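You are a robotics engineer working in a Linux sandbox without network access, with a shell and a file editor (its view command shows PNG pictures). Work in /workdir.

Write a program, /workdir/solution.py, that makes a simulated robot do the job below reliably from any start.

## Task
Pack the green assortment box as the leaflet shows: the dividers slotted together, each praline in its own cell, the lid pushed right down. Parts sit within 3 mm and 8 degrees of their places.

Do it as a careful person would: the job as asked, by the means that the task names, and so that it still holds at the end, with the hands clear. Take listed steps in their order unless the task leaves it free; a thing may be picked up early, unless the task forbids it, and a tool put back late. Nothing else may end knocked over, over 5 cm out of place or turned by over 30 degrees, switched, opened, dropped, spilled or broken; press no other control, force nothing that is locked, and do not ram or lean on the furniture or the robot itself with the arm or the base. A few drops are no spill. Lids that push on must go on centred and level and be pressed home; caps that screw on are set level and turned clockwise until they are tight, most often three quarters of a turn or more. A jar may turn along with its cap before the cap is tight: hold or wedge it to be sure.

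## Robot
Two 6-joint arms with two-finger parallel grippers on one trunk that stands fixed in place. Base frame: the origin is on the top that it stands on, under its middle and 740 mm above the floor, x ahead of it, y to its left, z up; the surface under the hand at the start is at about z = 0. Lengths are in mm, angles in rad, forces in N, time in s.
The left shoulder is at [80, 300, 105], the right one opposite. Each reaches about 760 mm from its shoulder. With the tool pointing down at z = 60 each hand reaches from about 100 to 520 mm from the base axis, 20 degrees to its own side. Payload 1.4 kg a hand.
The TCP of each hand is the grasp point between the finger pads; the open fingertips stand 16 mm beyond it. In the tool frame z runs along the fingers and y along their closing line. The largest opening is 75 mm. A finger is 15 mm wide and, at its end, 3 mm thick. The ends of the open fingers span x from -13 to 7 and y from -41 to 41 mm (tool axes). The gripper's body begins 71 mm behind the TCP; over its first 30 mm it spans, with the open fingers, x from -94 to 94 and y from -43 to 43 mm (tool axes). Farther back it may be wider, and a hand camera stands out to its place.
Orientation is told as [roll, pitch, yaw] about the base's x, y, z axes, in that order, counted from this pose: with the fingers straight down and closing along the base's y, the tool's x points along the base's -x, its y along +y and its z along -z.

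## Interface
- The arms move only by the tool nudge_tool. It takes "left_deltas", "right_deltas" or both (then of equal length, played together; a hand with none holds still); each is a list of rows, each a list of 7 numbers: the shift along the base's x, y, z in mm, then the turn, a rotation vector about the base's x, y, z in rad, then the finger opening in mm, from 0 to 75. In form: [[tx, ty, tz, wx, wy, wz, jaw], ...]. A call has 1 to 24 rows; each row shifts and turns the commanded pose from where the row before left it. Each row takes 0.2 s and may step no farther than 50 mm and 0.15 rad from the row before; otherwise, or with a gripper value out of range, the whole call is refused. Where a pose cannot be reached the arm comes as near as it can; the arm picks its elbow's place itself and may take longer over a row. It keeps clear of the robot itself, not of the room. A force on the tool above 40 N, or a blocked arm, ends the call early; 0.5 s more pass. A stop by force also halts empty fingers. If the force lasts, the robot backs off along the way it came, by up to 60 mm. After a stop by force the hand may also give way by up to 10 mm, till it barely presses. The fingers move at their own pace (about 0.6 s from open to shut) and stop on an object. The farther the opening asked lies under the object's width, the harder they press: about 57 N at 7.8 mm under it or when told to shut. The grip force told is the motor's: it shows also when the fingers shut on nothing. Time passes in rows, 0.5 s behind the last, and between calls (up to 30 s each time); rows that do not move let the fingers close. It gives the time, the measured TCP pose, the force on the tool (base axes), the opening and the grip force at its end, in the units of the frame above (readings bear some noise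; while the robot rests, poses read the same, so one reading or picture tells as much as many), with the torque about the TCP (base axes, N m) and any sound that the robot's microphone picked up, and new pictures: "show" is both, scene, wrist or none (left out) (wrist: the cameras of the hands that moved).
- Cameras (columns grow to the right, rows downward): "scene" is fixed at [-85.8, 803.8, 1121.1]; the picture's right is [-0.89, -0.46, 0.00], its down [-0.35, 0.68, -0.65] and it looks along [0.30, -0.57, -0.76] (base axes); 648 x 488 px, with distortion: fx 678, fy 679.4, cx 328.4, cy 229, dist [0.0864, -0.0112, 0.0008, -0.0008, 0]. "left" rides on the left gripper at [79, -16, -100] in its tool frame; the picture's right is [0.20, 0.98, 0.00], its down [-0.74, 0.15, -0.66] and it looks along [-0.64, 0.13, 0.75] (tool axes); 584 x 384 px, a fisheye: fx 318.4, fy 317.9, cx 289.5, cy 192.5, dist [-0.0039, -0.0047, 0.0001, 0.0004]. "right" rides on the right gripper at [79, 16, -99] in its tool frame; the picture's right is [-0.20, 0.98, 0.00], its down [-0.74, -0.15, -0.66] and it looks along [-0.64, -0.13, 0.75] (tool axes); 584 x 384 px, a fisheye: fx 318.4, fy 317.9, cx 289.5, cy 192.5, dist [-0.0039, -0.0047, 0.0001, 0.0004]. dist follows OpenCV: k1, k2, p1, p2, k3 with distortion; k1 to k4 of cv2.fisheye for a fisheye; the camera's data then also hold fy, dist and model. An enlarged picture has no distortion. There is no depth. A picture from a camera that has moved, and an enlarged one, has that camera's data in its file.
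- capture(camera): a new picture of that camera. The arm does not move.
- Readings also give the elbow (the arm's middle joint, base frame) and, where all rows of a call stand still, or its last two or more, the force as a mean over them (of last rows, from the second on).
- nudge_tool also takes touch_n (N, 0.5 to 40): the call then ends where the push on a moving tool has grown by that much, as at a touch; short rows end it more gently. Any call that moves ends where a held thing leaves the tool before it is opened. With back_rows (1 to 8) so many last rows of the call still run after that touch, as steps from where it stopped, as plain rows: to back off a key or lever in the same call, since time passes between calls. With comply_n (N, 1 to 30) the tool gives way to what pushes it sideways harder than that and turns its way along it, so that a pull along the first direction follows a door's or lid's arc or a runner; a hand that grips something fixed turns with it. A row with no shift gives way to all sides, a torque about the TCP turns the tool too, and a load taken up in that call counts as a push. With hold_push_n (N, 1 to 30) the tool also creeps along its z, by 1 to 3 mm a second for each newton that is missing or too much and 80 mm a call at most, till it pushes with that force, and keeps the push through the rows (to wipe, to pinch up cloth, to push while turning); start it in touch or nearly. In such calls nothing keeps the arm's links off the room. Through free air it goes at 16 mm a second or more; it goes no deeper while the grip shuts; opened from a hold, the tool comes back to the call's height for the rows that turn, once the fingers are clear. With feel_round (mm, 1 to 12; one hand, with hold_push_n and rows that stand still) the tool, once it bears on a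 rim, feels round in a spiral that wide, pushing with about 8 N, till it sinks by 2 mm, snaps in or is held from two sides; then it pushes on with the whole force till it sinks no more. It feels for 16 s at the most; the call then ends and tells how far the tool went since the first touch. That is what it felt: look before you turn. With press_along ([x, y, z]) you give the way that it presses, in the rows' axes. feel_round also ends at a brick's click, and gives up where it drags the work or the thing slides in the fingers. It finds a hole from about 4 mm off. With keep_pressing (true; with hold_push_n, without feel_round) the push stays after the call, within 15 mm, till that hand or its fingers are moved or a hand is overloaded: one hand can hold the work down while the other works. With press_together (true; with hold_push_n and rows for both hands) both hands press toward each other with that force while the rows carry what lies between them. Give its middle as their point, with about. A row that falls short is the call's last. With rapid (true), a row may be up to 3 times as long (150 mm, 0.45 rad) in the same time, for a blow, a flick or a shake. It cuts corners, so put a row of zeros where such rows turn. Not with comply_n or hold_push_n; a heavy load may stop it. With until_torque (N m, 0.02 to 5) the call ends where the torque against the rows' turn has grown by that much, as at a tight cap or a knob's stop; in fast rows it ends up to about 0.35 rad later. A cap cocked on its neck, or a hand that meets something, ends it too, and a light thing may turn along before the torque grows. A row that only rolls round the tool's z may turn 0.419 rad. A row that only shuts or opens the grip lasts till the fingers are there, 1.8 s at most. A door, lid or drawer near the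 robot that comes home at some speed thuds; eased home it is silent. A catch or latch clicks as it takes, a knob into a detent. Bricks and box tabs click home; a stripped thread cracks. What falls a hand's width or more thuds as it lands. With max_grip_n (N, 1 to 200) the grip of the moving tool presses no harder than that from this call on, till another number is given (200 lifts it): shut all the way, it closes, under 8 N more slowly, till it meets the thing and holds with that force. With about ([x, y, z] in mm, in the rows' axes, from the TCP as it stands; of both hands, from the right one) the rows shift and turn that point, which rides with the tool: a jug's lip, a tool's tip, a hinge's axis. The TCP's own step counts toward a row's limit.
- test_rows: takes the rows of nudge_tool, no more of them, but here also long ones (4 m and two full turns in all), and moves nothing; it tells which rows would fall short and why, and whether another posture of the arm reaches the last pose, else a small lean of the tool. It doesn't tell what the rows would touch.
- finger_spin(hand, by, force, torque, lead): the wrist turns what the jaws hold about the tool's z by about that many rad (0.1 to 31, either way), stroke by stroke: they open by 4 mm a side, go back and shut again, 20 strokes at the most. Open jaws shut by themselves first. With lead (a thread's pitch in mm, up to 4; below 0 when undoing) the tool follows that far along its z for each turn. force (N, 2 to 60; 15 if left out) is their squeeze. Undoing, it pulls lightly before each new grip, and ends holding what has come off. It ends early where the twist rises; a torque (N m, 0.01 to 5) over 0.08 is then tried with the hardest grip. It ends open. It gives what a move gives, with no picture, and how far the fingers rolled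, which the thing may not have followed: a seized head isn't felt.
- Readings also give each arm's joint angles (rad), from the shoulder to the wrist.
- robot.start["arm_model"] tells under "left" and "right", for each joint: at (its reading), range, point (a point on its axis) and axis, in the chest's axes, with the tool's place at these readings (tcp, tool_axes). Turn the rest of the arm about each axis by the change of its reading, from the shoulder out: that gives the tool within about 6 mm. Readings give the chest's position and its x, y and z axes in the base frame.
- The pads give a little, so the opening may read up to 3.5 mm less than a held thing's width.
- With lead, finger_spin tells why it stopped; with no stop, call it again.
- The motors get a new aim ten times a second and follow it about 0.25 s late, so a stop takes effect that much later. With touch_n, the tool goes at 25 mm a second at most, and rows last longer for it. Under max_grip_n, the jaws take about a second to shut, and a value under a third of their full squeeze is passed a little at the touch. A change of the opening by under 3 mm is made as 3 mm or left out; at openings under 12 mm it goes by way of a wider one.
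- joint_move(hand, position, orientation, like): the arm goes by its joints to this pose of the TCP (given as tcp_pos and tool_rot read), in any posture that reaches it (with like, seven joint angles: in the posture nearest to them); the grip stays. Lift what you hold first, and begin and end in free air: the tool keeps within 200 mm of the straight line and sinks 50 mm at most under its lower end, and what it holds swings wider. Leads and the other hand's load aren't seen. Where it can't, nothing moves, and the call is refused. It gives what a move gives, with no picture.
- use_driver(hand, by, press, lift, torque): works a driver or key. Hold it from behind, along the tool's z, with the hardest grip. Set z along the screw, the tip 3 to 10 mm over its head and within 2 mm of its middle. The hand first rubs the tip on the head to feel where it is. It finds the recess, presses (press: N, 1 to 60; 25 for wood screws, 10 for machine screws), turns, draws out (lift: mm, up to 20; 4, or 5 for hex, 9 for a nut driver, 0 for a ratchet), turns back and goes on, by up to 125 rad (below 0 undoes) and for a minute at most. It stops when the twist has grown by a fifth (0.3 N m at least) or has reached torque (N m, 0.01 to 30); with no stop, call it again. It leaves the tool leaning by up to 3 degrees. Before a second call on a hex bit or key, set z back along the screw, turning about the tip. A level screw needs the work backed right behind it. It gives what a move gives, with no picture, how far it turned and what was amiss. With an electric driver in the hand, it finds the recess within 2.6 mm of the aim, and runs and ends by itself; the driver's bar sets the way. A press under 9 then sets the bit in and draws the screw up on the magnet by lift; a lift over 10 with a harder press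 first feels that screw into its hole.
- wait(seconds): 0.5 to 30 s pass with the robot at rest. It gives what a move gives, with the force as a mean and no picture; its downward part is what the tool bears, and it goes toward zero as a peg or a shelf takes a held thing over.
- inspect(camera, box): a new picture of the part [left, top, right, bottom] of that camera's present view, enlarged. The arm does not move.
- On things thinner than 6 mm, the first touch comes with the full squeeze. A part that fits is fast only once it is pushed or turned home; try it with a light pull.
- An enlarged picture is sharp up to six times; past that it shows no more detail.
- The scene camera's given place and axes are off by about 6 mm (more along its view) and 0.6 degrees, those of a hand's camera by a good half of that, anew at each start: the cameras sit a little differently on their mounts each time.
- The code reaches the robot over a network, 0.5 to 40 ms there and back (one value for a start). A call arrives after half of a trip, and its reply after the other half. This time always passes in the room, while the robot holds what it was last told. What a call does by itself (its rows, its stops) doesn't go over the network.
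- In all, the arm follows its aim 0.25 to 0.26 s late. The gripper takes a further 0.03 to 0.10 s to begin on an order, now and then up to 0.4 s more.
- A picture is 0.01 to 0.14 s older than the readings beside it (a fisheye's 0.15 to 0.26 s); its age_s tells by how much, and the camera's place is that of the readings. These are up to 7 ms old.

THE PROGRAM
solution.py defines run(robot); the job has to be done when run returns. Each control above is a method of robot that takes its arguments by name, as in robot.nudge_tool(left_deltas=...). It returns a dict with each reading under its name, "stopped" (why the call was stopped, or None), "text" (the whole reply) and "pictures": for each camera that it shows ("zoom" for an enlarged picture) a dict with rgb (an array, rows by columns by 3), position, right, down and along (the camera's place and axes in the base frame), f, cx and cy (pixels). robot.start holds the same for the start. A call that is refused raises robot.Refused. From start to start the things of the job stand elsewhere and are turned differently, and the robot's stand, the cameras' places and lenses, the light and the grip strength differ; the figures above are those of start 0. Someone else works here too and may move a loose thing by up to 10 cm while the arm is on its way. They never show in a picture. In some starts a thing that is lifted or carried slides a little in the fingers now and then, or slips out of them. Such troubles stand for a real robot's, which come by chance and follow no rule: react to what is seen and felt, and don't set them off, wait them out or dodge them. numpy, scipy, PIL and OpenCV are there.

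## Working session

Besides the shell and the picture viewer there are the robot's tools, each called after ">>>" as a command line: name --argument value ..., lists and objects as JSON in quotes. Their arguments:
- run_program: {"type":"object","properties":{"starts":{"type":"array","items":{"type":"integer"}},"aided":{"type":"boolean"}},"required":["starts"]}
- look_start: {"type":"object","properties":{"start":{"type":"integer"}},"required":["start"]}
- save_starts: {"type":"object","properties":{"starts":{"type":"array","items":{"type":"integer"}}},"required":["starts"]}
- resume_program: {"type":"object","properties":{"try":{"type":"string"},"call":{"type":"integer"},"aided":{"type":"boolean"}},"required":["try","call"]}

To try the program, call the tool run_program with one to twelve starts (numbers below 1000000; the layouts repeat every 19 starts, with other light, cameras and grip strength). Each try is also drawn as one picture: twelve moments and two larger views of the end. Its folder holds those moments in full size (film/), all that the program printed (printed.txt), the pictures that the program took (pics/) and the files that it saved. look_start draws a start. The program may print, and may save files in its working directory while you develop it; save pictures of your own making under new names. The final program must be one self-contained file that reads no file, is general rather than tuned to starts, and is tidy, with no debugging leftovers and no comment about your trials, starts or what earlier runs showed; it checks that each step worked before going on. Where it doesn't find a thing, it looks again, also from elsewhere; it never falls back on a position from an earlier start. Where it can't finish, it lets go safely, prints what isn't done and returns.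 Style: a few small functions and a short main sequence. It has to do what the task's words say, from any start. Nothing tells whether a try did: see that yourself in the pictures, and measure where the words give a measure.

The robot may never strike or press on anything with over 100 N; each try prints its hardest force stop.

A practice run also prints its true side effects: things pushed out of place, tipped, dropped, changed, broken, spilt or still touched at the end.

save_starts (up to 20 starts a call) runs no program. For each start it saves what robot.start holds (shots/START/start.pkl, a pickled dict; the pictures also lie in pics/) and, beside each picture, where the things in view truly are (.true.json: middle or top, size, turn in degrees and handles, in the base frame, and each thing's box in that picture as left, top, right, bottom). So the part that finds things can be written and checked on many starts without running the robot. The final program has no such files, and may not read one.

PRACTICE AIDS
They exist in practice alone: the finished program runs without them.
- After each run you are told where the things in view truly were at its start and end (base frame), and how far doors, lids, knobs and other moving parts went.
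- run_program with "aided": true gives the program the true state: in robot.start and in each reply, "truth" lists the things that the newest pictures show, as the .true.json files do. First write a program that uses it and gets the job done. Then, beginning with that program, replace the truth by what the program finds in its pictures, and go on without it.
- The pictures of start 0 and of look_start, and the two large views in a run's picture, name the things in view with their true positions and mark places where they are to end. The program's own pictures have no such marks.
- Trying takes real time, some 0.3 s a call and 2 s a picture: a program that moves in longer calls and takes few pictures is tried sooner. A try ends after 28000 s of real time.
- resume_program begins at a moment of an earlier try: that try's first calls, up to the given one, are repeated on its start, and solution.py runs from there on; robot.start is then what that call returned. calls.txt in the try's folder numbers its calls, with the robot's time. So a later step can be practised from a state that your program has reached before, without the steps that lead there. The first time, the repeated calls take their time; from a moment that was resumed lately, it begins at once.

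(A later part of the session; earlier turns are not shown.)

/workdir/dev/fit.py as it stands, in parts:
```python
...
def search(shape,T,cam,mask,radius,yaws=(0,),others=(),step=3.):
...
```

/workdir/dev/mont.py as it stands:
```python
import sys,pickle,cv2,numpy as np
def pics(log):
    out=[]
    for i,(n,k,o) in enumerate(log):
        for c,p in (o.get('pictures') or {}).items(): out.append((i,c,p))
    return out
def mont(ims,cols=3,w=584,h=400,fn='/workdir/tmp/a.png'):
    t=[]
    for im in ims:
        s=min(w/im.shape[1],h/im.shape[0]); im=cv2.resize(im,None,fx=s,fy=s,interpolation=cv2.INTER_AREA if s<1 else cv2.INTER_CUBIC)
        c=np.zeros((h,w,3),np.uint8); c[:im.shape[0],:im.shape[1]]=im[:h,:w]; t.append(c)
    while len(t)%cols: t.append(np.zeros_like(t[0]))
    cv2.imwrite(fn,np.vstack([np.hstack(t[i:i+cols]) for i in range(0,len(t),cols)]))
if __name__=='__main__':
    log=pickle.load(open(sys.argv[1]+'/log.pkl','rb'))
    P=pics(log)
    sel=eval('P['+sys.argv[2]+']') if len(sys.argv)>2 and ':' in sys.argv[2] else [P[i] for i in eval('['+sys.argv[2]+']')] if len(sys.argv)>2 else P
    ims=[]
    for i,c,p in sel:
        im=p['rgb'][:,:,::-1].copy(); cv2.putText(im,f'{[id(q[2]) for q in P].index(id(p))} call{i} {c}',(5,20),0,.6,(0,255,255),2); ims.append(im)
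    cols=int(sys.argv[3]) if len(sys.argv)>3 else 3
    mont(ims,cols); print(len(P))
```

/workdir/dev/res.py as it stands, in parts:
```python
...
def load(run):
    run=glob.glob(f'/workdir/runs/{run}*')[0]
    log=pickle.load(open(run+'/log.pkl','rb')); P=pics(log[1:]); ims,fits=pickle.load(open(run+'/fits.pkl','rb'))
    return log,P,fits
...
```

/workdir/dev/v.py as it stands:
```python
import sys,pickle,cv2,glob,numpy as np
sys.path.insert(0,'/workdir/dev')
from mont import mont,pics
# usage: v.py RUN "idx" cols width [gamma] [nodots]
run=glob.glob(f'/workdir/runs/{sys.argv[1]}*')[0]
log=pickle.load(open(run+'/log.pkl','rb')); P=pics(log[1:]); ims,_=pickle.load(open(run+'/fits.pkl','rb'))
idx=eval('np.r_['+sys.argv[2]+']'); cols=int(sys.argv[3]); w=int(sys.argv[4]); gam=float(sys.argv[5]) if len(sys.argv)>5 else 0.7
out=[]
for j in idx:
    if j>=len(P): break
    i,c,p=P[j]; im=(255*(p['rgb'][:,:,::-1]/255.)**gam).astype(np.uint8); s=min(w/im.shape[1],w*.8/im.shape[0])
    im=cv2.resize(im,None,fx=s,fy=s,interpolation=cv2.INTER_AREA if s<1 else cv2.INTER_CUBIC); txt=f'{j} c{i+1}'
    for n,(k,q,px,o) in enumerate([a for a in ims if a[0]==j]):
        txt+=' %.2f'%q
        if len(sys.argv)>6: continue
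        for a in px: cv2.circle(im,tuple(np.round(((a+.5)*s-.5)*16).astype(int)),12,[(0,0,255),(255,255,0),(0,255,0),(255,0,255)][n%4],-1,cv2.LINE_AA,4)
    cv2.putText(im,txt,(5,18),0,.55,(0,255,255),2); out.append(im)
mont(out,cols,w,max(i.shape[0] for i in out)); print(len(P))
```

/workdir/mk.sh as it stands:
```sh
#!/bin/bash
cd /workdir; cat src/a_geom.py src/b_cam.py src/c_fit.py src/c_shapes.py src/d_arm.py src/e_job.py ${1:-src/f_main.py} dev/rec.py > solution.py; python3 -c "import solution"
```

```bash
cd /workdir; cat > dev/close.py <<'EOF'
import sys,glob,re,numpy as np
np.set_printoptions(precision=2,suppress=True)
R={}
for r in sys.argv[1:]:
    for f in sorted(glob.glob(f'runs/{r}_*/full.txt')):
        last=None
        for l in open(f):
            m=re.search(r' fit .* q ([\d.]+) .* d \[([^\]]*)\]',l)
            if m: last=[float(m[1])]+[float(v) for v in m[2].split()]
            m=re.search(r'gripped (.*) gap',l)
            if m: R.setdefault(m[1].split()[-1],[]).append(last)
            if 'RETRY' in l: print(f[5:17],l.strip()[:90],last)
for k,v in R.items():
    v=np.array(v); n=np.linalg.norm(v[:,1:3],axis=1)
    print(k,len(v),'q min/5%%/med %.2f %.2f %.2f'%tuple(np.percentile(v[:,0],[0,5,50])),'xy shift med/90/max',np.percentile(n,[50,90,100]),'|y|',np.percentile(abs(v[:,2]),[50,90,100]),'yaw',np.percentile(abs(v[:,6]),[50,90,100]))
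EOF
python3 dev/close.py 043 044 045; cp solution.py tmp/final_052.py; cp -r src src_052; ./mk.sh
```

```text
043_start62/ [473] RETRY the pistachio praline no longer lies as it did [ 275.9 -201.7   74.9] [0.85, 0.1, -0.3, -0.1, -0.4, -0.2, -0.1]
043_start89/ [715] RETRY the fingers hold nothing [203.7  29.5  93.5] [0.92, -0.6, -1.8, 0.9, 0.0, 0.0, 0.1]
043_start89/ [764] RETRY the cameras don't show the lid over the box [213.2  52.8 104.3] [0.44, 1.5, -4.4, 17.9, -0.6, 1.6, -3.0]
043_start89/ [786] RETRY the cameras don't show the lid over the box [216.9  66.  110.1] [0.34, -0.1, -5.0, 5.1, -1.5, -3.6, -4.9]
043_start89/ [808] RETRY the cameras don't show the lid over the box [231.3  60.  119.3] [0.36, -8.8, -6.1, -18.4, 2.0, -1.0, -0.8]
043_start89/ [830] RETRY the cameras don't show the lid over the box [246.1  52.8 126. ] [0.31, -8.4, 7.5, -13.5, 0.2, -0.2, 0.1]
043_start89/ [852] RETRY the cameras don't show the lid over the box [261.1  45.8 135.4] [0.33, -13.4, -10.2, -10.8, 0.3, -0.9, 0.4]
043_start89/ [874] RETRY the cameras don't show the lid over the box [274.3  38.  145.7] [0.39, -3.4, -7.7, -19.4, 2.3, -0.0, -1.1]
043_start89/ [895] RETRY the cameras don't show the lid over the box [288.4  28.6 154.1] [0.31, -8.8, -14.6, -12.7, -1.2, -0.5, -0.9]
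043_start89/ [916] RETRY the cameras don't show the lid over the box [302.5  26.4 165. ] [0.35, -13.3, -12.5, -9.5, -0.3, -1.9, 0.6]
043_start89/ [937] RETRY the cameras don't show the lid over the box [313.   15.4 178.2] [0.37, -0.2, -9.1, -20.7, 2.4, -0.5, -0.9]
043_start93/ [469] RETRY the orange praline no longer lies as it did [ 331.1 -203.1   75.2] [0.91, -0.0, 0.0, -0.0, 0.0, 0.0, -0.0]
043_start94/ [466] RETRY the raspberry praline does not go in [212.5  48.7  62.5] [0.85, 0.0, -0.0, -0.0, 0.0, -0.0, -0.0]
043_start94/ [686] RETRY the raspberry praline does not go in [209.6  34.8  77.5] [0.79, -0.0, 0.0, -0.0, 0.2, 0.1, 0.1]
043_start94/ [906] RETRY the raspberry praline does not go in [210.1  33.2  83.4] [0.81, -0.0, 0.0, -0.0, -0.0, 0.0, 0.0]
043_start94/ [1057] RETRY the raspberry praline does not go in [211.4  48.6  58.6] [0.83, 0.0, 0.0, -0.0, 0.2, 0.0, 0.0]
043_start94/ [1277] RETRY the raspberry praline does not go in [212.   36.1  72.5] [0.86, -0.0, -0.0, -0.0, -0.0, -0.0, -0.1]
043_start94/ [1497] RETRY the raspberry praline does not go in [208.3  28.5  85.7] [0.83, 0.0, 0.0, -0.1, 0.0, 0.1, -0.0]
043_start94/ [1646] RETRY the raspberry praline does not go in [213.4  48.5  64.7] [0.85, -0.0, 0.0, -0.0, 0.1, 0.0, 0.1]
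043_start94/ [1865] RETRY the raspberry praline does not go in [210.5  38.6  75.3] [0.87, 0.0, -0.0, -0.0, -0.0, 0.0, -0.2]
043_start94/ [2085] RETRY the raspberry praline does not go in [208.6  32.2  81.6] [0.77, 0.1, -0.0, 0.0, -0.2, -0.2, -0.1]
043_start94/ [2215] RETRY the raspberry praline does not go in [212.9  48.1  63.9] [0.81, 0.0, -0.0, -0.0, -0.0, -0.1, -0.2]
043_start97/ [247] RETRY the long divider does not go in [204.8 -32.3  51.5] [0.75, -2.3, 0.3, 1.2, 0.6, 0.2, -0.2]
043_start97/ [424] RETRY the long divider does not go in [200.9 -32.8  45.8] [0.74, -0.0, 0.0, -0.0, 0.0, -0.1, -0.0]
044_start89/ [480] RETRY the pistachio praline no longer lies as it did [ 256.  -297.4   72.4] [0.85, 0.0, -0.1, -0.2, 0.1, 0.0, 0.0]
045_start110 [333] RETRY the raspberry praline no longer lies as it did [ 337.8 -302.8   50. ] [0.22, 2.5, -1.9, 3.7, 0.4, -0.2, 0.3]
045_start112 [437] RETRY the cameras don't show the dark praline over the box [184.2  11.   78.7] [0.37, 0.5, -0.2, -0.7, 0.2, -0.0, 0.1]
045_start112 [448] RETRY the watching hand does not see the box [ 273.1 -331.5  134. ] [0.46, 16.8, -5.2, -1.2, 0.2, -0.7, -0.2]
045_start112 [463] RETRY the watching hand does not see the box [ 266.6 -330.1  137.3] [0.45, 20.5, -5.1, -0.2, -0.1, -1.0, -0.1]
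045_start112 [484] RETRY the cameras don't show the dark praline over the box [184.    9.3  78.4] [0.36, 0.1, 0.3, -0.5, 0.4, -0.1, 0.2]
045_start112 [501] RETRY the cameras don't show the dark praline over the box [185.6  10.3  77.3] [0.37, -0.1, -0.5, -0.7, 0.3, 0.2, -0.2]
045_start112 [518] RETRY the cameras don't show the dark praline over the box [185.7   8.5  78.5] [0.39, 0.6, 1.3, 0.7, -0.4, 0.3, 0.0]
045_start112 [535] RETRY the cameras don't show the dark praline over the box [187.5   8.8  77.6] [0.37, -0.5, 0.4, -0.8, 0.4, 0.2, -0.1]
045_start112 [552] RETRY the cameras don't show the dark praline over the box [184.6   8.6  78.8] [0.34, 0.4, -0.8, -0.6, 0.3, 0.1, -0.2]
045_start112 [563] RETRY the watching hand does not see the box [ 274.  -331.   137.2] [0.45, 20.3, -4.6, 1.6, 0.9, -0.9, -0.5]
045_start112 [584] RETRY the cameras don't show the dark praline over the box [186.1   9.1  77. ] [0.35, -0.1, -0.4, -0.9, 0.2, 0.2, -0.3]
045_start113 [19] RETRY the box no longer lies as it did [268.7 330.  134.1] [0.48, 47.2, 15.3, 13.3, -3.6, -2.8, -2.0]
box 22 q min/5%/med 0.70 0.74 0.80 xy shift med/90/max [1.49 2.52 2.73] |y| [0.8 1.1 1.4] yaw [0.05 0.19 0.2 ]
divider 96 q min/5%/med 0.55 0.62 0.76 xy shift med/90/max [1.32 2.5  3.04] |y| [1.05 1.9  2.7 ] yaw [0.1 0.3 0.4]
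praline 187 q min/5%/med 0.58 0.76 0.93 xy shift med/90/max [1.1 2.  3.7] |y| [0.6  1.54 2.7 ] yaw [0.1  0.34 0.9 ]
lid 32 q min/5%/med 0.72 0.84 0.89 xy shift med/90/max [1.92 2.67 4.1 ] |y| [1.6 2.3 2.8] yaw [0.  0.2 0.3]
```

>>> run_program --starts '[137,139,141,130,133,146]' --aided true

```text
start 137: the program ran to its end; ended at 770 s after 656 calls; force stops 0; side effects: none; picture: runs/053_start137/film.png
truly, at the start (base frame, mm): assortment box middle [229.0, -77.0, 11.0], turned -7.0 degrees; long divider middle [311.0, 195.0, 14.0], turned -90.0 degrees; short divider middle [231.0, 195.0, 14.0], turned -90.0 degrees; short divider middle [271.0, 195.0, 14.0], turned -90.0 degrees; dark praline middle [339.0, -295.0, 16.0], turned -62.0 degrees; white praline middle [273.0, -235.0, 16.0], turned -130.0 degrees; raspberry praline middle [339.0, -355.0, 16.0], turned -45.0 degrees; pistachio praline middle [273.0, -355.0, 16.0], turned -96.0 degrees; orange praline middle [339.0, -235.0, 16.0], turned -79.0 degrees; violet praline middle [273.0, -295.0, 16.0], turned -113.0 degrees; assortment box lid middle [372.0, 195.0, 35.0], turned -90.0 degrees; praline tray middle [306.0, -295.0, 4.0], turned -90.0 degrees; divider rack middle [306.0, 195.0, 5.0], turned -90.0 degrees; leaflet middle [557.0, -134.0, 133.0], turned -78.0 degrees
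truly, at the end (base frame, mm): assortment box middle [206.0, -26.0, 11.0], turned -6.0 degrees; long divider middle [206.0, -27.0, 13.0], turned -6.0 degrees; short divider middle [225.0, -28.0, 13.0], turned -96.0 degrees; short divider middle [188.0, -25.0, 13.0], turned -97.0 degrees; dark praline middle [170.0, -4.0, 16.0], turned -6.0 degrees; white praline middle [208.0, -8.0, 16.0], turned 174.0 degrees; raspberry praline middle [246.0, -12.0, 16.0], turned -8.0 degrees; pistachio praline middle [164.0, -40.0, 16.0], turned -5.0 degrees; orange praline middle [339.0, -235.0, 16.0], turned -79.0 degrees; violet praline middle [273.0, -295.0, 16.0], turned -113.0 degrees; assortment box lid middle [373.0, 195.0, 35.0], turned -90.0 degrees; praline tray middle [306.0, -295.0, 4.0], turned -90.0 degrees; divider rack middle [307.0, 195.0, 5.0], turned -90.0 degrees; leaflet middle [557.0, -134.0, 133.0], turned -78.0 degrees
[19] RETRY the box no longer lies as it did [271.5 331.1 137.3]
Stopped, since the pistachio praline is nowhere to be seen. Not done: pistachio praline, orange praline, violet praline, lid.

start 139: the program ran to its end; ended at 858 s after 743 calls; force stops 0; side effects: none; picture: runs/053_start139/film.png
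truly, at the start (base frame, mm): assortment box middle [319.0, 54.0, 11.0], turned 150.0 degrees; long divider middle [280.0, 304.0, 14.0], turned -118.0 degrees; short divider middle [210.0, 342.0, 14.0], turned -118.0 degrees; short divider middle [245.0, 323.0, 14.0], turned -118.0 degrees; dark praline middle [340.0, -174.0, 16.0], turned -64.0 degrees; white praline middle [276.0, -112.0, 16.0], turned -132.0 degrees; raspberry praline middle [338.0, -234.0, 16.0], turned -47.0 degrees; pistachio praline middle [272.0, -232.0, 16.0], turned -98.0 degrees; orange praline middle [342.0, -114.0, 16.0], turned -81.0 degrees; violet praline middle [274.0, -172.0, 16.0], turned -115.0 degrees; assortment box lid middle [334.0, 275.0, 35.0], turned -118.0 degrees; divider rack middle [276.0, 306.0, 5.0], turned -118.0 degrees; praline tray middle [307.0, -173.0, 4.0], turned -92.0 degrees; leaflet middle [552.0, 120.0, 133.0], turned -96.0 degrees
truly, at the end (base frame, mm): assortment box middle [206.0, 41.0, 11.0], turned 150.0 degrees; long divider middle [206.0, 41.0, 13.0], turned 150.0 degrees; short divider middle [223.0, 31.0, 13.0], turned 59.0 degrees; short divider middle [190.0, 50.0, 13.0], turned 60.0 degrees; dark praline middle [230.0, 5.0, 16.0], turned 150.0 degrees; white praline middle [196.0, 24.0, 16.0], turned -30.0 degrees; raspberry praline middle [163.0, 44.0, 16.0], turned 148.0 degrees; pistachio praline middle [250.0, 37.0, 16.0], turned -31.0 degrees; orange praline middle [216.0, 58.0, 16.0], turned -30.0 degrees; violet praline middle [183.0, 76.0, 16.0], turned -29.0 degrees; assortment box lid middle [206.0, 40.0, 29.0], turned 150.0 degrees; divider rack middle [274.0, 307.0, 5.0], turned -118.0 degrees; praline tray middle [307.0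, -173.0, 4.0], turned -92.0 degrees; leaflet middle [552.0, 120.0, 133.0], turned -96.0 degrees
Done: the box is packed and closed.

start 141: the program ran to its end; ended at 805 s after 708 calls; force stops 0; side effects: none; picture: runs/053_start141/film.png
truly, at the start (base frame, mm): assortment box middle [249.0, -59.0, 11.0], turned -148.0 degrees; long divider middle [248.0, 226.0, 14.0], turned -83.0 degrees; short divider middle [208.0, 222.0, 14.0], turned -83.0 degrees; dark praline middle [274.0, -301.0, 16.0], turned -76.0 degrees; white praline middle [224.0, -227.0, 16.0], turned -144.0 degrees; raspberry praline middle [260.0, -359.0, 16.0], turned -59.0 degrees; pistachio praline middle [196.0, -343.0, 16.0], turned -110.0 degrees; orange praline middle [289.0, -242.0, 16.0], turned -93.0 degrees; violet praline middle [210.0, -285.0, 16.0], turned -127.0 degrees; assortment box lid middle [327.0, 260.0, 35.0], turned -72.0 degrees; praline tray middle [242.0, -293.0, 4.0], turned -104.0 degrees; divider rack middle [243.0, 226.0, 5.0], turned -83.0 degrees; leaflet middle [509.0, -78.0, 133.0], turned -99.0 degrees
truly, at the end (base frame, mm): assortment box middle [206.0, -33.0, 11.0], turned -148.0 degrees; long divider middle [207.0, -32.0, 13.0], turned -148.0 degrees; short divider middle [190.0, -43.0, 13.0], turned -57.0 degrees; short divider middle [223.0, -22.0, 13.0], turned -58.0 degrees; dark praline middle [164.0, -37.0, 16.0], turned 33.0 degrees; white praline middle [196.0, -16.0, 16.0], turned -148.0 degrees; raspberry praline middle [229.0, 3.0, 16.0], turned 30.0 degrees; pistachio praline middle [185.0, -69.0, 16.0], turned -147.0 degrees; orange praline middle [216.0, -50.0, 16.0], turned -147.0 degrees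; violet praline middle [249.0, -30.0, 16.0], turned -149.0 degrees; assortment box lid middle [206.0, -32.0, 29.0], turned -148.0 degrees; praline tray middle [242.0, -293.0, 4.0], turned -104.0 degrees; divider rack middle [242.0, 226.0, 5.0], turned -84.0 degrees; leaflet middle [509.0, -78.0, 133.0], turned -99.0 degrees
Done: the box is packed and closed.

start 130: the program ran to its end; ended at 812 s after 694 calls; force stops 0; side effects: wj orange broken; picture: runs/053_start130/film.png
truly, at the start (base frame, mm): assortment box middle [305.0, 144.0, 11.0], turned -19.0 degrees; long divider middle [291.0, 386.0, 14.0], turned -79.0 degrees; short divider middle [213.0, 370.0, 14.0], turned -79.0 degrees; short divider middle [252.0, 378.0, 14.0], turned -79.0 degrees; dark praline middle [339.0, -145.0, 16.0], turned -62.0 degrees; white praline middle [273.0, -85.0, 16.0], turned -130.0 degrees; raspberry praline middle [339.0, -205.0, 16.0], turned -45.0 degrees; pistachio praline middle [273.0, -205.0, 16.0], turned -96.0 degrees; orange praline middle [339.0, -85.0, 16.0], turned -79.0 degrees; violet praline middle [273.0, -145.0, 16.0], turned -113.0 degrees; assortment box lid middle [351.0, 398.0, 35.0], turned -79.0 degrees; divider rack middle [286.0, 385.0, 5.0], turned -79.0 degrees; praline tray middle [306.0, -145.0, 4.0], turned -90.0 degrees; leaflet middle [573.0, 101.0, 133.0], turned -97.0 degrees
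truly, at the end (base frame, mm): assortment box middle [204.0, 31.0, 11.0], turned -19.0 degrees; long divider middle [205.0, 31.0, 13.0], turned 161.0 degrees; short divider middle [222.0, 25.0, 13.0], turned 71.0 degrees; short divider middle [187.0, 37.0, 13.0], turned 71.0 degrees; dark praline middle [235.0, 0.0, 16.0], turned 161.0 degrees; white praline middle [198.0, 12.0, 16.0], turned 159.0 degrees; raspberry praline middle [162.0, 26.0, 16.0], turned 159.0 degrees; pistachio praline middle [247.0, 36.0, 16.0], turned 161.0 degrees; orange praline middle [211.0, 49.0, 16.0], turned 161.0 degrees; violet praline middle [175.0, 61.0, 16.0], turned -18.0 degrees; assortment box lid middle [205.0, 30.0, 29.0], turned 161.0 degrees; divider rack middle [284.0, 385.0, 5.0], turned -79.0 degrees; praline tray middle [306.0, -145.0, 4.0], turned -90.0 degrees; leaflet middle [573.0, 101.0, 133.0], turned -97.0 degrees
Done: the box is packed and closed.

start 133: the program ran to its end; ended at 875 s after 772 calls; force stops 0; side effects: none; picture: runs/053_start133/film.png
truly, at the start (base frame, mm): assortment box middle [309.0, -24.0, 11.0], turned -22.0 degrees; long divider middle [286.0, 320.0, 14.0], turned -85.0 degrees; short divider middle [206.0, 313.0, 14.0], turned -85.0 degrees; short divider middle [246.0, 316.0, 14.0], turned -85.0 degrees; dark praline middle [339.0, -233.0, 16.0], turned -62.0 degrees; white praline middle [273.0, -173.0, 16.0], turned -130.0 degrees; raspberry praline middle [338.0, -293.0, 16.0], turned -45.0 degrees; pistachio praline middle [272.0, -293.0, 16.0], turned -96.0 degrees; orange praline middle [339.0, -173.0, 16.0], turned -79.0 degrees; violet praline middle [273.0, -233.0, 16.0], turned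 -113.0 degrees; assortment box lid middle [366.0, 378.0, 33.0], turned 8.0 degrees; praline tray middle [306.0, -233.0, 4.0], turned -90.0 degrees; divider rack middle [281.0, 319.0, 5.0], turned -85.0 degrees; leaflet middle [569.0, -24.0, 133.0], turned -100.0 degrees
truly, at the end (base frame, mm): assortment box middle [199.0, -25.0, 11.0], turned -22.0 degrees; long divider middle [199.0, -25.0, 13.0], turned 158.0 degrees; short divider middle [217.0, -32.0, 13.0], turned 68.0 degrees; short divider middle [181.0, -18.0, 13.0], turned 69.0 degrees; dark praline middle [228.0, -58.0, 16.0], turned -22.0 degrees; white praline middle [192.0, -42.0, 16.0], turned 158.0 degrees; raspberry praline middle [156.0, -28.0, 16.0], turned 156.0 degrees; pistachio praline middle [240.0, -20.0, 16.0], turned 158.0 degrees; orange praline middle [205.0, -8.0, 16.0], turned 160.0 degrees; violet praline middle [171.0, 7.0, 16.0], turned -21.0 degrees; assortment box lid middle [198.0, -25.0, 29.0], turned -22.0 degrees; divider rack middle [281.0, 319.0, 5.0], turned -85.0 degrees; praline tray middle [306.0, -233.0, 4.0], turned -90.0 degrees; leaflet middle [569.0, -24.0, 133.0], turned -100.0 degrees
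Done: the box is packed and closed.

start 146: the program ran to its end; ended at 829 s after 738 calls; force stops 0; side effects: none; picture: runs/053_start146/film.png
truly, at the start (base frame, mm): assortment box middle [325.0, 13.0, 11.0], turned 78.0 degrees; long divider middle [314.0, 253.0, 14.0], turned -98.0 degrees; short divider middle [235.0, 264.0, 14.0], turned -98.0 degrees; short divider middle [275.0, 258.0, 14.0], turned -98.0 degrees; dark praline middle [333.0, -242.0, 16.0], turned -69.0 degrees; white praline middle [276.0, -174.0, 16.0], turned -137.0 degrees; raspberry praline middle [326.0, -301.0, 16.0], turned -52.0 degrees; pistachio praline middle [260.0, -293.0, 16.0], turned -103.0 degrees; orange praline middle [341.0, -182.0, 16.0], turned -86.0 degrees; violet praline middle [268.0, -233.0, 16.0], turned -120.0 degrees; assortment box lid middle [385.0, 175.0, 33.0], turned -84.0 degrees; divider rack middle [309.0, 254.0, 5.0], turned -98.0 degrees; praline tray middle [301.0, -237.0, 4.0], turned -97.0 degrees; leaflet middle [570.0, -76.0, 133.0], turned -93.0 degrees
truly, at the end (base frame, mm): assortment box middle [194.0, 13.0, 11.0], turned 78.0 degrees; long divider middle [194.0, 13.0, 13.0], turned -102.0 degrees; short divider middle [190.0, -5.0, 13.0], turned -12.0 degrees; short divider middle [198.0, 32.0, 13.0], turned -13.0 degrees; white praline middle [175.0, 17.0, 16.0], turned -102.0 degrees; raspberry praline middle [182.0, 53.0, 16.0], turned 78.0 degrees; orange praline middle [213.0, 8.0, 16.0], turned -102.0 degrees; violet praline middle [221.0, 46.0, 16.0], turned -103.0 degrees; assortment box lid middle [194.0, 14.0, 29.0], turned -102.0 degrees; divider rack middle [309.0, 254.0, 5.0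], turned -98.0 degrees; praline tray middle [301.0, -237.0, 4.0], turned -97.0 degrees; leaflet middle [570.0, -76.0, 133.0], turned -93.0 degrees
[580] RETRY the violet praline no longer lies as it did [ 254.6 -233.5   77.8]
Done: the box is packed and closed.
```

```bash
cd /workdir; python3 dev/close.py 053 | tail -5; grep -n "STEP" runs/053_start137/full.txt | tail -2; awk '/STEP pistachio/{p=1} p' runs/053_start137/full.txt | cut -c1-190 | head -70
```

```text
053_start146 [580] RETRY the violet praline no longer lies as it did [ 254.6 -233.5   77.8] [0.95, 0.0, -0.0, -0.0, -0.0, 0.0, -0.1]
box 6 q min/5%/med 0.82 0.82 0.85 xy shift med/90/max [1.44 2.59 2.78] |y| [0.35 1.15 1.7 ] yaw [0.05 0.15 0.2 ]
divider 18 q min/5%/med 0.60 0.60 0.76 xy shift med/90/max [1.45 2.39 3.26] |y| [0.85 1.66 2.1 ] yaw [0.2 0.3 0.3]
praline 34 q min/5%/med 0.70 0.77 0.94 xy shift med/90/max [1.35 2.16 4.46] |y| [0.85 1.61 4.4 ] yaw [0.2 0.4 2.5]
lid 5 q min/5%/med 0.89 0.89 0.91 xy shift med/90/max [2.15 2.28 2.28] |y| [1.5  1.96 2.  ] yaw [0.   0.22 0.3 ]
207:[454] STEP dark praline
237:[509] STEP pistachio praline
[509] STEP pistachio praline
[513] fit 246 [123] q 0.82 (0.82 0.82) tries 11 d [ 0.3  0.8  0.3  1.5 -0.7  0.2] at [ 268. -348.   -1.]
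[516] fit 246 [124] q 0.85 (0.86 0.83) tries 2 d [ 0.  0.  0.  0. -0.  0.] at [ 273. -348.    1.]
[519] fit 246 [125] q 0.70 (0.75 0.64) tries 5 d [-0.7 -4.4  1.   2.3 -1.9  2.5] at [ 277. -349.    2.]
[529] gap 0.6
[533] gap -0.6
[537] gap 0.6
[541] gap -0.6
[545] gap 0.6
[547] gripped pistachio praline gap 23.6 F 8.1 held err [ 0.1  0.1 -0.8  0.1 -0.1 -0.1]
[552] fit 692 [126] q 0.83 (0.70 0.95) tries 2 d [-0.4  1.3 -2.1 -0.3  0.1  0. ] at [-0.  1. -2.]
[553] fit 692 [127] q 0.74 (0.69 0.79) tries 9 d [-0.2  0.3 -0.2  0.1  0.1  0.1] at [-0.  0. -0.]
[553] fit 246 [126, 127] q 0.33 (0.30 0.37) tries 18 d [-0.6 -0.1  3.7 -0.5  3.3 -0.5] at [-38. -21.  51.]
[553] in box [-0.   1.4 46.4 -1.   3.2 -0.8] held [-0.6  0.1 26.1 -0.4 -3.2  0.7] F [-0.1, -0.5, 0.4] gap 23.6
[553] stage 0 1.6 27.19
[560] fit 692 [128] q 0.81 (0.65 0.96) tries 2 d [ 1.4  1.5  1.2  0.   0.  -0. ] at [1. 2. 1.]
[561] fit 692 [129] q 0.77 (0.72 0.83) tries 6 d [ 0.  -0.1 -0.1  0.   0.  -0. ] at [ 0. -0. -0.]
[561] fit 246 [128, 129] q 0.30 (0.27 0.33) tries 18 d [ 1.1  1.1 -0.6 -0.4 -0.9 -0.6] at [-40. -21.  23.]
[561] in box [ 1.9  2.3 18.4 -0.4 -0.8 -0.5] held [ 0.5 -1.  26.8 -0.8 -2.3  1.2] F [-0.7, -0.5, -1.3] gap 23.6
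[561] stage 0 3.13 -1.36
[566] fit 692 [130] q 0.81 (0.67 0.95) tries 2 d [-0.   0.   0.   0.1 -0.1 -0. ] at [-0.  0.  0.]
[567] fit 692 [131] q 0.76 (0.71 0.82) tries 5 d [-0.  0. -0. -0.  0.  0.] at [-0.  0. -0.]
[567] fit 246 [130, 131] q 0.29 (0.29 0.30) tries 18 d [-0.3 -0.1 -0.2 -0.3 -0.3  0.4] at [-38. -19.  24.]
[567] in box [ 0.2  0.2 20.  -0.3 -0.4  0.4] held [ 0.2 -0.9 26.9 -1.1 -2.   0.8] F [-0.1, -0.1, -0.2] gap 23.6
[567] stage 0 0.34 0.12
[571] fit 692 [132] q 0.83 (0.69 0.97) tries 2 d [ 0.7 -0.1 -0.1 -0.1  0.1 -0.1] at [ 1. -0. -0.]
[572] fit 692 [133] q 0.78 (0.73 0.83) tries 3 d [ 0.   0.1 -0.   0.   0.  -0. ] at [ 0.  0. -0.]
[572] fit 246 [132, 133] q 0.30 (0.29 0.30) tries 18 d [ 0.  -0.1  4.9  0.  -1.   0.1] at [-39. -19.  18.]
[572] in box [ 1.1  0.2 13.6  0.1 -0.9  0.2] held [ 0.4 -0.9 22.  -1.1 -1.   0.7] F [-2.2, -2.4, -2.4] gap 23.6
[572] stage 1 1.17 0.63
[578] fit 692 [134] q 0.81 (0.67 0.96) tries 2 d [-2.1 -1.7 -0.8  0.  -0.1  0.3] at [-2. -2. -1.]
[579] fit 692 [135] q 0.83 (0.70 0.97) tries 4 d [-0.   0.3 -0.4  0.6 -0.   0. ] at [-0.  0. -0.]
[579] fit 246 [134, 135] q 0.37 (0.28 0.47) tries 18 d [ 4.2 -1.2  1.2 -0.3  0.2  0.3] at [-42. -18.   5.]
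[579] FINAL pistachio praline None held [ 0.4 -0.9 22.  -1.1 -1.   0.7] F [0.1, 0.4, 0.0] gap 75.0
[581] fit 692 [136] q 0.76 (0.63 0.90) tries 3 d [-2.7 -2.5  0.4  0.2 -0.1  0.2] at [-3. -3.  0.]
[582] fit 692 [137] q 0.76 (0.72 0.81) tries 4 d [-0.1 -0.1 -0.1  0.   0.   0. ] at [-0. -0. -0.]
[582] fit 246 [136, 137] q 0.32 (0.25 0.39) tries 18 d [-5.1  0.4 -0.4  0.2 -0.2 -0.3] at [-33. -20.   4.]
[582] FINAL pistachio praline None held [ 0.4 -0.9 22.  -1.1 -1.   0.7] F [-1.9, -1.2, -1.4] gap 75.0
[588] fit 246 [140] q 0.38 (0.34 0.42) tries 18 d [-2.6 -0.8  6.3 -2.7  0.8 -1. ] at [195. -38.  12.]
[606] fit 246 [149] q 0.23 (0.24 0.21) tries 18 d [ 1.5 -0.9  0.9  0.5 -0.  -1.1] at [ 321. -246.    6.]
[608] fit 246 [150] q 0.39 (0.38 0.40) tries 18 d [ 0.3 -0.1 -0.3  0.1 -0.3  0.5] at [164. -56.   9.]
[608] fit 246 [150] q 0.37 (0.33 0.41) tries 18 d [ 1.3 -2.5  0.1 -0.9  1.4 -1.8] at [161. -55.  11.]
[608] fit 246 [150] q 0.37 (0.39 0.34) tries 18 d [ 0.7 -0.   1.4 -2.5 -1.1  0.3] at [160. -72.   6.]
[620] fit 246 [156] q 0.23 (0.24 0.21) tries 18 d [ 5.  -1.7  0.3 -1.   0.7 -3. ] at [ 323. -245.    3.]
[620] fit 246 [156] q 0.23 (0.27 0.20) tries 18 d [ 2.5 -0.3 -0.  -1.5 -2.2  0. ] at [ 317. -248.    3.]
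[624] fit 246 [158] q 0.50 (0.48 0.52) tries 18 d [ 0.1 -0.6  2.7 -1.6 -0.8 -2.8] at [194. -42.   7.]
[624] fit 246 [158] q 0.42 (0.40 0.44) tries 18 d [-0.9  3.   6.6  2.5  0.6  1.5] at [165. -54.   5.]
[624] fit 246 [158] q 0.38 (0.39 0.37) tries 18 d [-2.7  1.3  4.8 -0.9  1.8  2.6] at [158. -78.  11.]
[636] fit 246 [164] q 0.17 (0.20 0.13) tries 18 d [-1.  -3.2  0.7 -0.1 -2.1 -2.7] at [260.  84.   6.]
[636] fit 246 [164] q 0.20 (0.25 0.16) tries 18 d [-4.   3.6 -2.1 -1.5 -2.4  0.1] at [257.  79.   4.]
[638] fit 246 [165] q 0.19 (0.24 0.14) tries 18 d [ 2.4 -1.2 -2.1 -0.8 -0.4  2.2] at [336.  80.   0.]
[642] fit 246 [167] q 0.48 (0.57 0.38) tries 18 d [ 0.7 -4.1 -2.4  1.   0.3  0.2] at [504.  23.  -0.]
[642] fit 246 [167] q 0.48 (0.52 0.44) tries 18 d [ 0.1 -0.4 -0.5 -0.9  0.3 -1.7] at [509.  25.  -0.]
[642] fit 246 [167] q 0.60 (0.58 0.63) tries 18 d [-2.5  6.6 10.6  0.9 -4.2 -1. ] at [481.  17.  16.]
[644] fit 246 [168] q 0.26 (0.21 0.31) tries 18 d [11.3  0.2 -1.   2.4 -2.2  1.5] at [385. 106.   4.]
[644] fit 246 [168] q 0.24 (0.27 0.21) tries 18 d [ 8.4 -0.6  1.7  0.1 -2.3 -0.3] at [379.  93.   6.]
[644] fit 246 [168] q 0.25 (0.26 0.24) tries 18 d [ 6.3  1.8 -1.6  1.1  0.6  0.3] at [393.  95.   4.]
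[646] fit 246 [169] q 0.24 (0.26 0.21) tries 18 d [ 0.5  5.   3.4 -0.3 -0.9 -3.3] at [384.  93.   8.]
[646] fit 246 [169] q 0.25 (0.23 0.27) tries 18 d [ 0.1  3.2  5.1  0.2 -0.1  2. ] at [394.  97.  10.]
[646] fit 246 [169] q 0.21 (0.21 0.21) tries 18 d [ 8.7 -1.4  4.9  0.8 -1.4 -2.4] at [380.  86.  10.]
[650] fit 246 [171] q 0.28 (0.32 0.24) tries 18 d [-2.   1.6  5.4 -0.7 -0.6 -1.9] at [204.  74.  10.]
[650] fit 246 [171] q 0.29 (0.32 0.25) tries 18 d [-2.9 -1.4  5.4 -0.6 -0.3 -1.4] at [205.  75.  10.]
[650] fit 246 [171] q 0.24 (0.20 0.27) tries 18 d [ 1.9  2.6  2.5  0.2 -2.6 -1. ] at [205.  93.   9.]
[652] fit 246 [172] q 0.21 (0.20 0.21) tries 18 d [ 3.4 -1.1  2.7 -0.2 -0.3  5.3] at [340.  85.   7.]
Stopped, since the pistachio praline is nowhere to be seen. Not done: pistachio praline, orange praline, violet praline, lid.
```

```bash
cd /workdir; awk '/STEP orange/{p++} /STEP violet/{if(p==1) exit} p==1' runs/053_start130/full.txt | cut -c1-190 | grep -v " fit " | head -40; grep -n "gripped" runs/053_start130/full.txt | cut -c1-150
```

```text
[478] STEP orange praline
[504] gap -0.2
[506] gripped orange praline gap 23.6 F 8.5 held err [ 0.1 -0.   0.  -0.1  0.1 -0. ]
[512] in box [ 2.  -1.4 43.3  0.9 -2.6  0.6] held [-1.  -0.7 30.  -0.9 -2.7 -0.1] F [0.2, 0.4, -0.2] gap 20.6
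[512] stage 0 2.56 23.93
[517] in box [ 0.1 -0.1 20.7  1.  -0.4  1. ] held [-1.2 -0.7 30.2 -1.6 -3.1 -0.9] F [-1.1, -0.9, -0.8] gap 20.6
[517] stage 0 0.4 0.93
[524] in box [ 1.8  0.1  2.   0.8  2.3 -1.5] held [-1.9 -0.6 32.7 -2.2 -0.7  0.3] F [0.7, 1.3, -0.4] gap 20.6
[524] stage 1 2.14 0.11
[529] in box [-0.9  0.8  1.9  0.1  1.1  0.2] held [-1.5 -0.4 32.7 -2.3  0.6  0.4] F [-1.0, 0.6, 0.0] gap 20.6
[529] stage 1 1.22 -0.41
[535] in box [ 1.2 -1.2  1.3 -0.7  0.5 -0.1] held [-1.3 -0.4 32.6 -2.1  1.   0.4] F [0.4, 0.7, -0.2] gap 20.6
[535] stage 1 1.74 -1.18
[538] in box [-1.3 -0.5  2.6 -0.3  0.6  0.3] held [-1.2 -0.4 32.7 -2.1  1.4  0.2] F [-0.9, -2.0, -1.2] gap 20.6
[538] stage 1 1.45 0.17
[541] in box [ 0.  -0.4  2.4 -0.1  0.9  0.4] held [-1.  -0.4 32.7 -2.1  2.2 -0.1] F [-0.3, 0.5, -0.5] gap 20.6
[541] stage 1 0.45 -0.02
[548] FINAL orange praline [ 0.3  1.2 -0.1 -0.2  0.  -2.1] held [-1.  -0.4 32.7 -2.1  2.2 -0.1] F [0.0, 0.3, -0.1] gap 74.8
8:[31] gripped box gap 2.5 F 15.0 held err [-0.4  0.  -0.9  0.   0.1 -0.1]
15:[71] gripped long divider gap 1.5 F 20.6 held err [ 0.1  0.  -0.4  0.   0.1  0.1]
59:[136] gripped short divider gap 1.5 F 20.8 held err [ 0.1 -0.1 -0.  -0.1 -0.   0. ]
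98:[202] gripped short divider gap 1.1 F 58.6 held err [ 0.2 -0.1 -0.4 -0.2 -0.2 -0.1]
141:[283] gripped raspberry praline gap 21.8 F 8.2 held err [ 0.4 -0.  -0.8 -0.1  0.1 -0.1]
171:[347] gripped white praline gap 24.8 F 7.0 held err [ 0.1  0.  -0.6  0.1  0.   0. ]
196:[392] gripped dark praline gap 21.8 F 9.1 held err [-0.2  0.1 -0.7  0.1  0.1 -0.1]
221:[443] gripped pistachio praline gap 23.7 F 9.8 held err [ 0.4 -0.  -0.1 -0.  -0.   0.1]
246:[506] gripped orange praline gap 23.6 F 8.5 held err [ 0.1 -0.   0.  -0.1  0.1 -0. ]
291:[568] gripped violet praline gap 20.7 F 8.9 held err [-0.4 -0.  -0.6 -0.   0.3  0. ]
343:[642] gripped lid gap 16.2 F 22.7 held err [ 0.2  0.1 -0.8  0.1  0.  -0.1]
```

```bash
cd /workdir; python3 dev/v.py 053_start137 "123,124,125,126,127,132,133,134,135,136,149,150" 4 400; python3 - <<'EOF'
import pickle,numpy as np
L=pickle.load(open('/workdir/runs/053_start130/log.pkl','rb'))
for i in range(498,516):
    n,k,o=L[i]
    if 'right_finger_gap' in o: print(i,n,o['time'],'gap',o['right_finger_gap'],'F',o['right_grasp_force'],o['right_tcp_pos'],o['right_contact_force'],{a:(len(b),b[-1][6]) if 'deltas' in a else b for a,b in k.items() if a in('right_deltas','max_grip_n')},o['stopped'])
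print(L[507][2]['text'][:900])
EOF
```

```text
174
498 nudge_tool 588.2 gap 36.6 F 0.0 [340.0, -87.8, 38.5] [0.0, -0.4, -1.5] {'right_deltas': (2, 37.0)} None
499 nudge_tool 589.2 gap 36.6 F 0.0 [340.5, -87.3, 35.9] [-2.1, -2.3, -1.6] {'right_deltas': (2, 37.0)} None
500 nudge_tool 590.1 gap 36.6 F 0.1 [340.5, -86.9, 35.4] [-0.6, 0.8, -0.4] {'right_deltas': (2, 37.0)} None
501 nudge_tool 591.0 gap 36.6 F 0.0 [340.2, -86.9, 35.4] [-1.5, -1.4, -1.0] {'right_deltas': (2, 37.0)} None
502 nudge_tool 591.9 gap 36.6 F 0.1 [341.0, -87.7, 34.7] [-0.9, 0.1, -0.2] {'right_deltas': (2, 37.0)} None
503 nudge_tool 592.6 gap 36.6 F 0.1 [341.1, -87.6, 34.8] [-0.5, -0.7, -0.2] {'right_deltas': (1, 37.0)} None
504 nudge_tool 593.5 gap 28.6 F 0.0 [341.1, -87.5, 34.8] [-0.2, 0.4, -0.4] {'right_deltas': (1, 28.8), 'max_grip_n': 200} None
505 nudge_tool 594.3 gap 28.6 F 0.1 [341.1, -87.5, 34.8] [-0.5, 0.1, -0.2] {'right_deltas': (1, 28.8)} None
506 nudge_tool 595.4 gap 23.6 F 8.5 [341.1, -87.5, 34.8] [0.5, -0.4, 0.3] {'right_deltas': (1, 0.0), 'max_grip_n': 8} None
507 nudge_tool 596.9 gap 23.6 F 8.4 [340.6, -87.8, 39.3] [0.5, 0.8, -1.7] {'right_deltas': (5, 0.0)} None
508 nudge_tool 598.4 gap 23.6 F 8.2 [341.4, -87.5, 68.9] [-0.1, -1.5, -2.1] {'right_deltas': (5, 0.0)} None
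509 nudge_tool 603.7 gap 20.6 F 6.5 [212.7, 48.2, 78.8] [-1.3, -2.3, -0.7] {'right_deltas': (24, 0.0)} None
510 joint_move 604.5 gap 20.6 F 6.3 [212.9, 47.9, 78.9] [0.2, 0.4, -0.2] {} None
513 nudge_tool 607.3 gap 20.6 F 6.3 [214.1, 48.3, 60.0] [-0.9, -1.8, -1.4] {'right_deltas': (4, 0.0)} None
514 nudge_tool 608.2 gap 20.6 F 6.9 [213.4, 50.1, 60.3] [0.7, 0.4, -0.9] {'right_deltas': (2, 0.0)} None
515 nudge_tool 609.2 gap 20.6 F 6.5 [213.0, 50.2, 56.5] [-1.1, -0.9, -0.8] {'right_deltas': (2, 0.0)} None
time: 596.9
left_tcp_pos: [261.4, 281.2, 115.9]
left_tool_rot: [-0.49, -0.005, -0.429]
left_contact_force: [-0.8, -0.9, -0.3]
left_wrist_torque: [0.04, -0.03, 0.02]
left_finger_gap: 74.7
left_grasp_force: 0.0
left_joint angles: [-0.126, 0.096, 0.0, 1.85, 1.466, 1.155, -0.613]
left_elbow: [105.1, 306.1, 367.9]
right_tcp_pos: [340.6, -87.8, 39.3]
right_tool_rot: [-0.002, 0.014, 1.751]
right_contact_force: [0.5, 0.8, -1.7]
right_wrist_torque: [-0.01, 0.02, -0.01]
right_finger_gap: 23.6
right_grasp_force: 8.4
right_joint angles: [0.759, 0.436, 0.0, 1.639, 1.073, 1.585, -0.991]
right_elbow: [155.0, -210.1, 344.0]
right joints allow a turn about the tool's z of: [3.142, -1.047]
chest position: [0.0, -0.0, 104.9]
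chest axes: [[1.0, 0.0, 0.0], [0.0, 1.0, 0.0], [0.0, 0.0, 1.0]]
```

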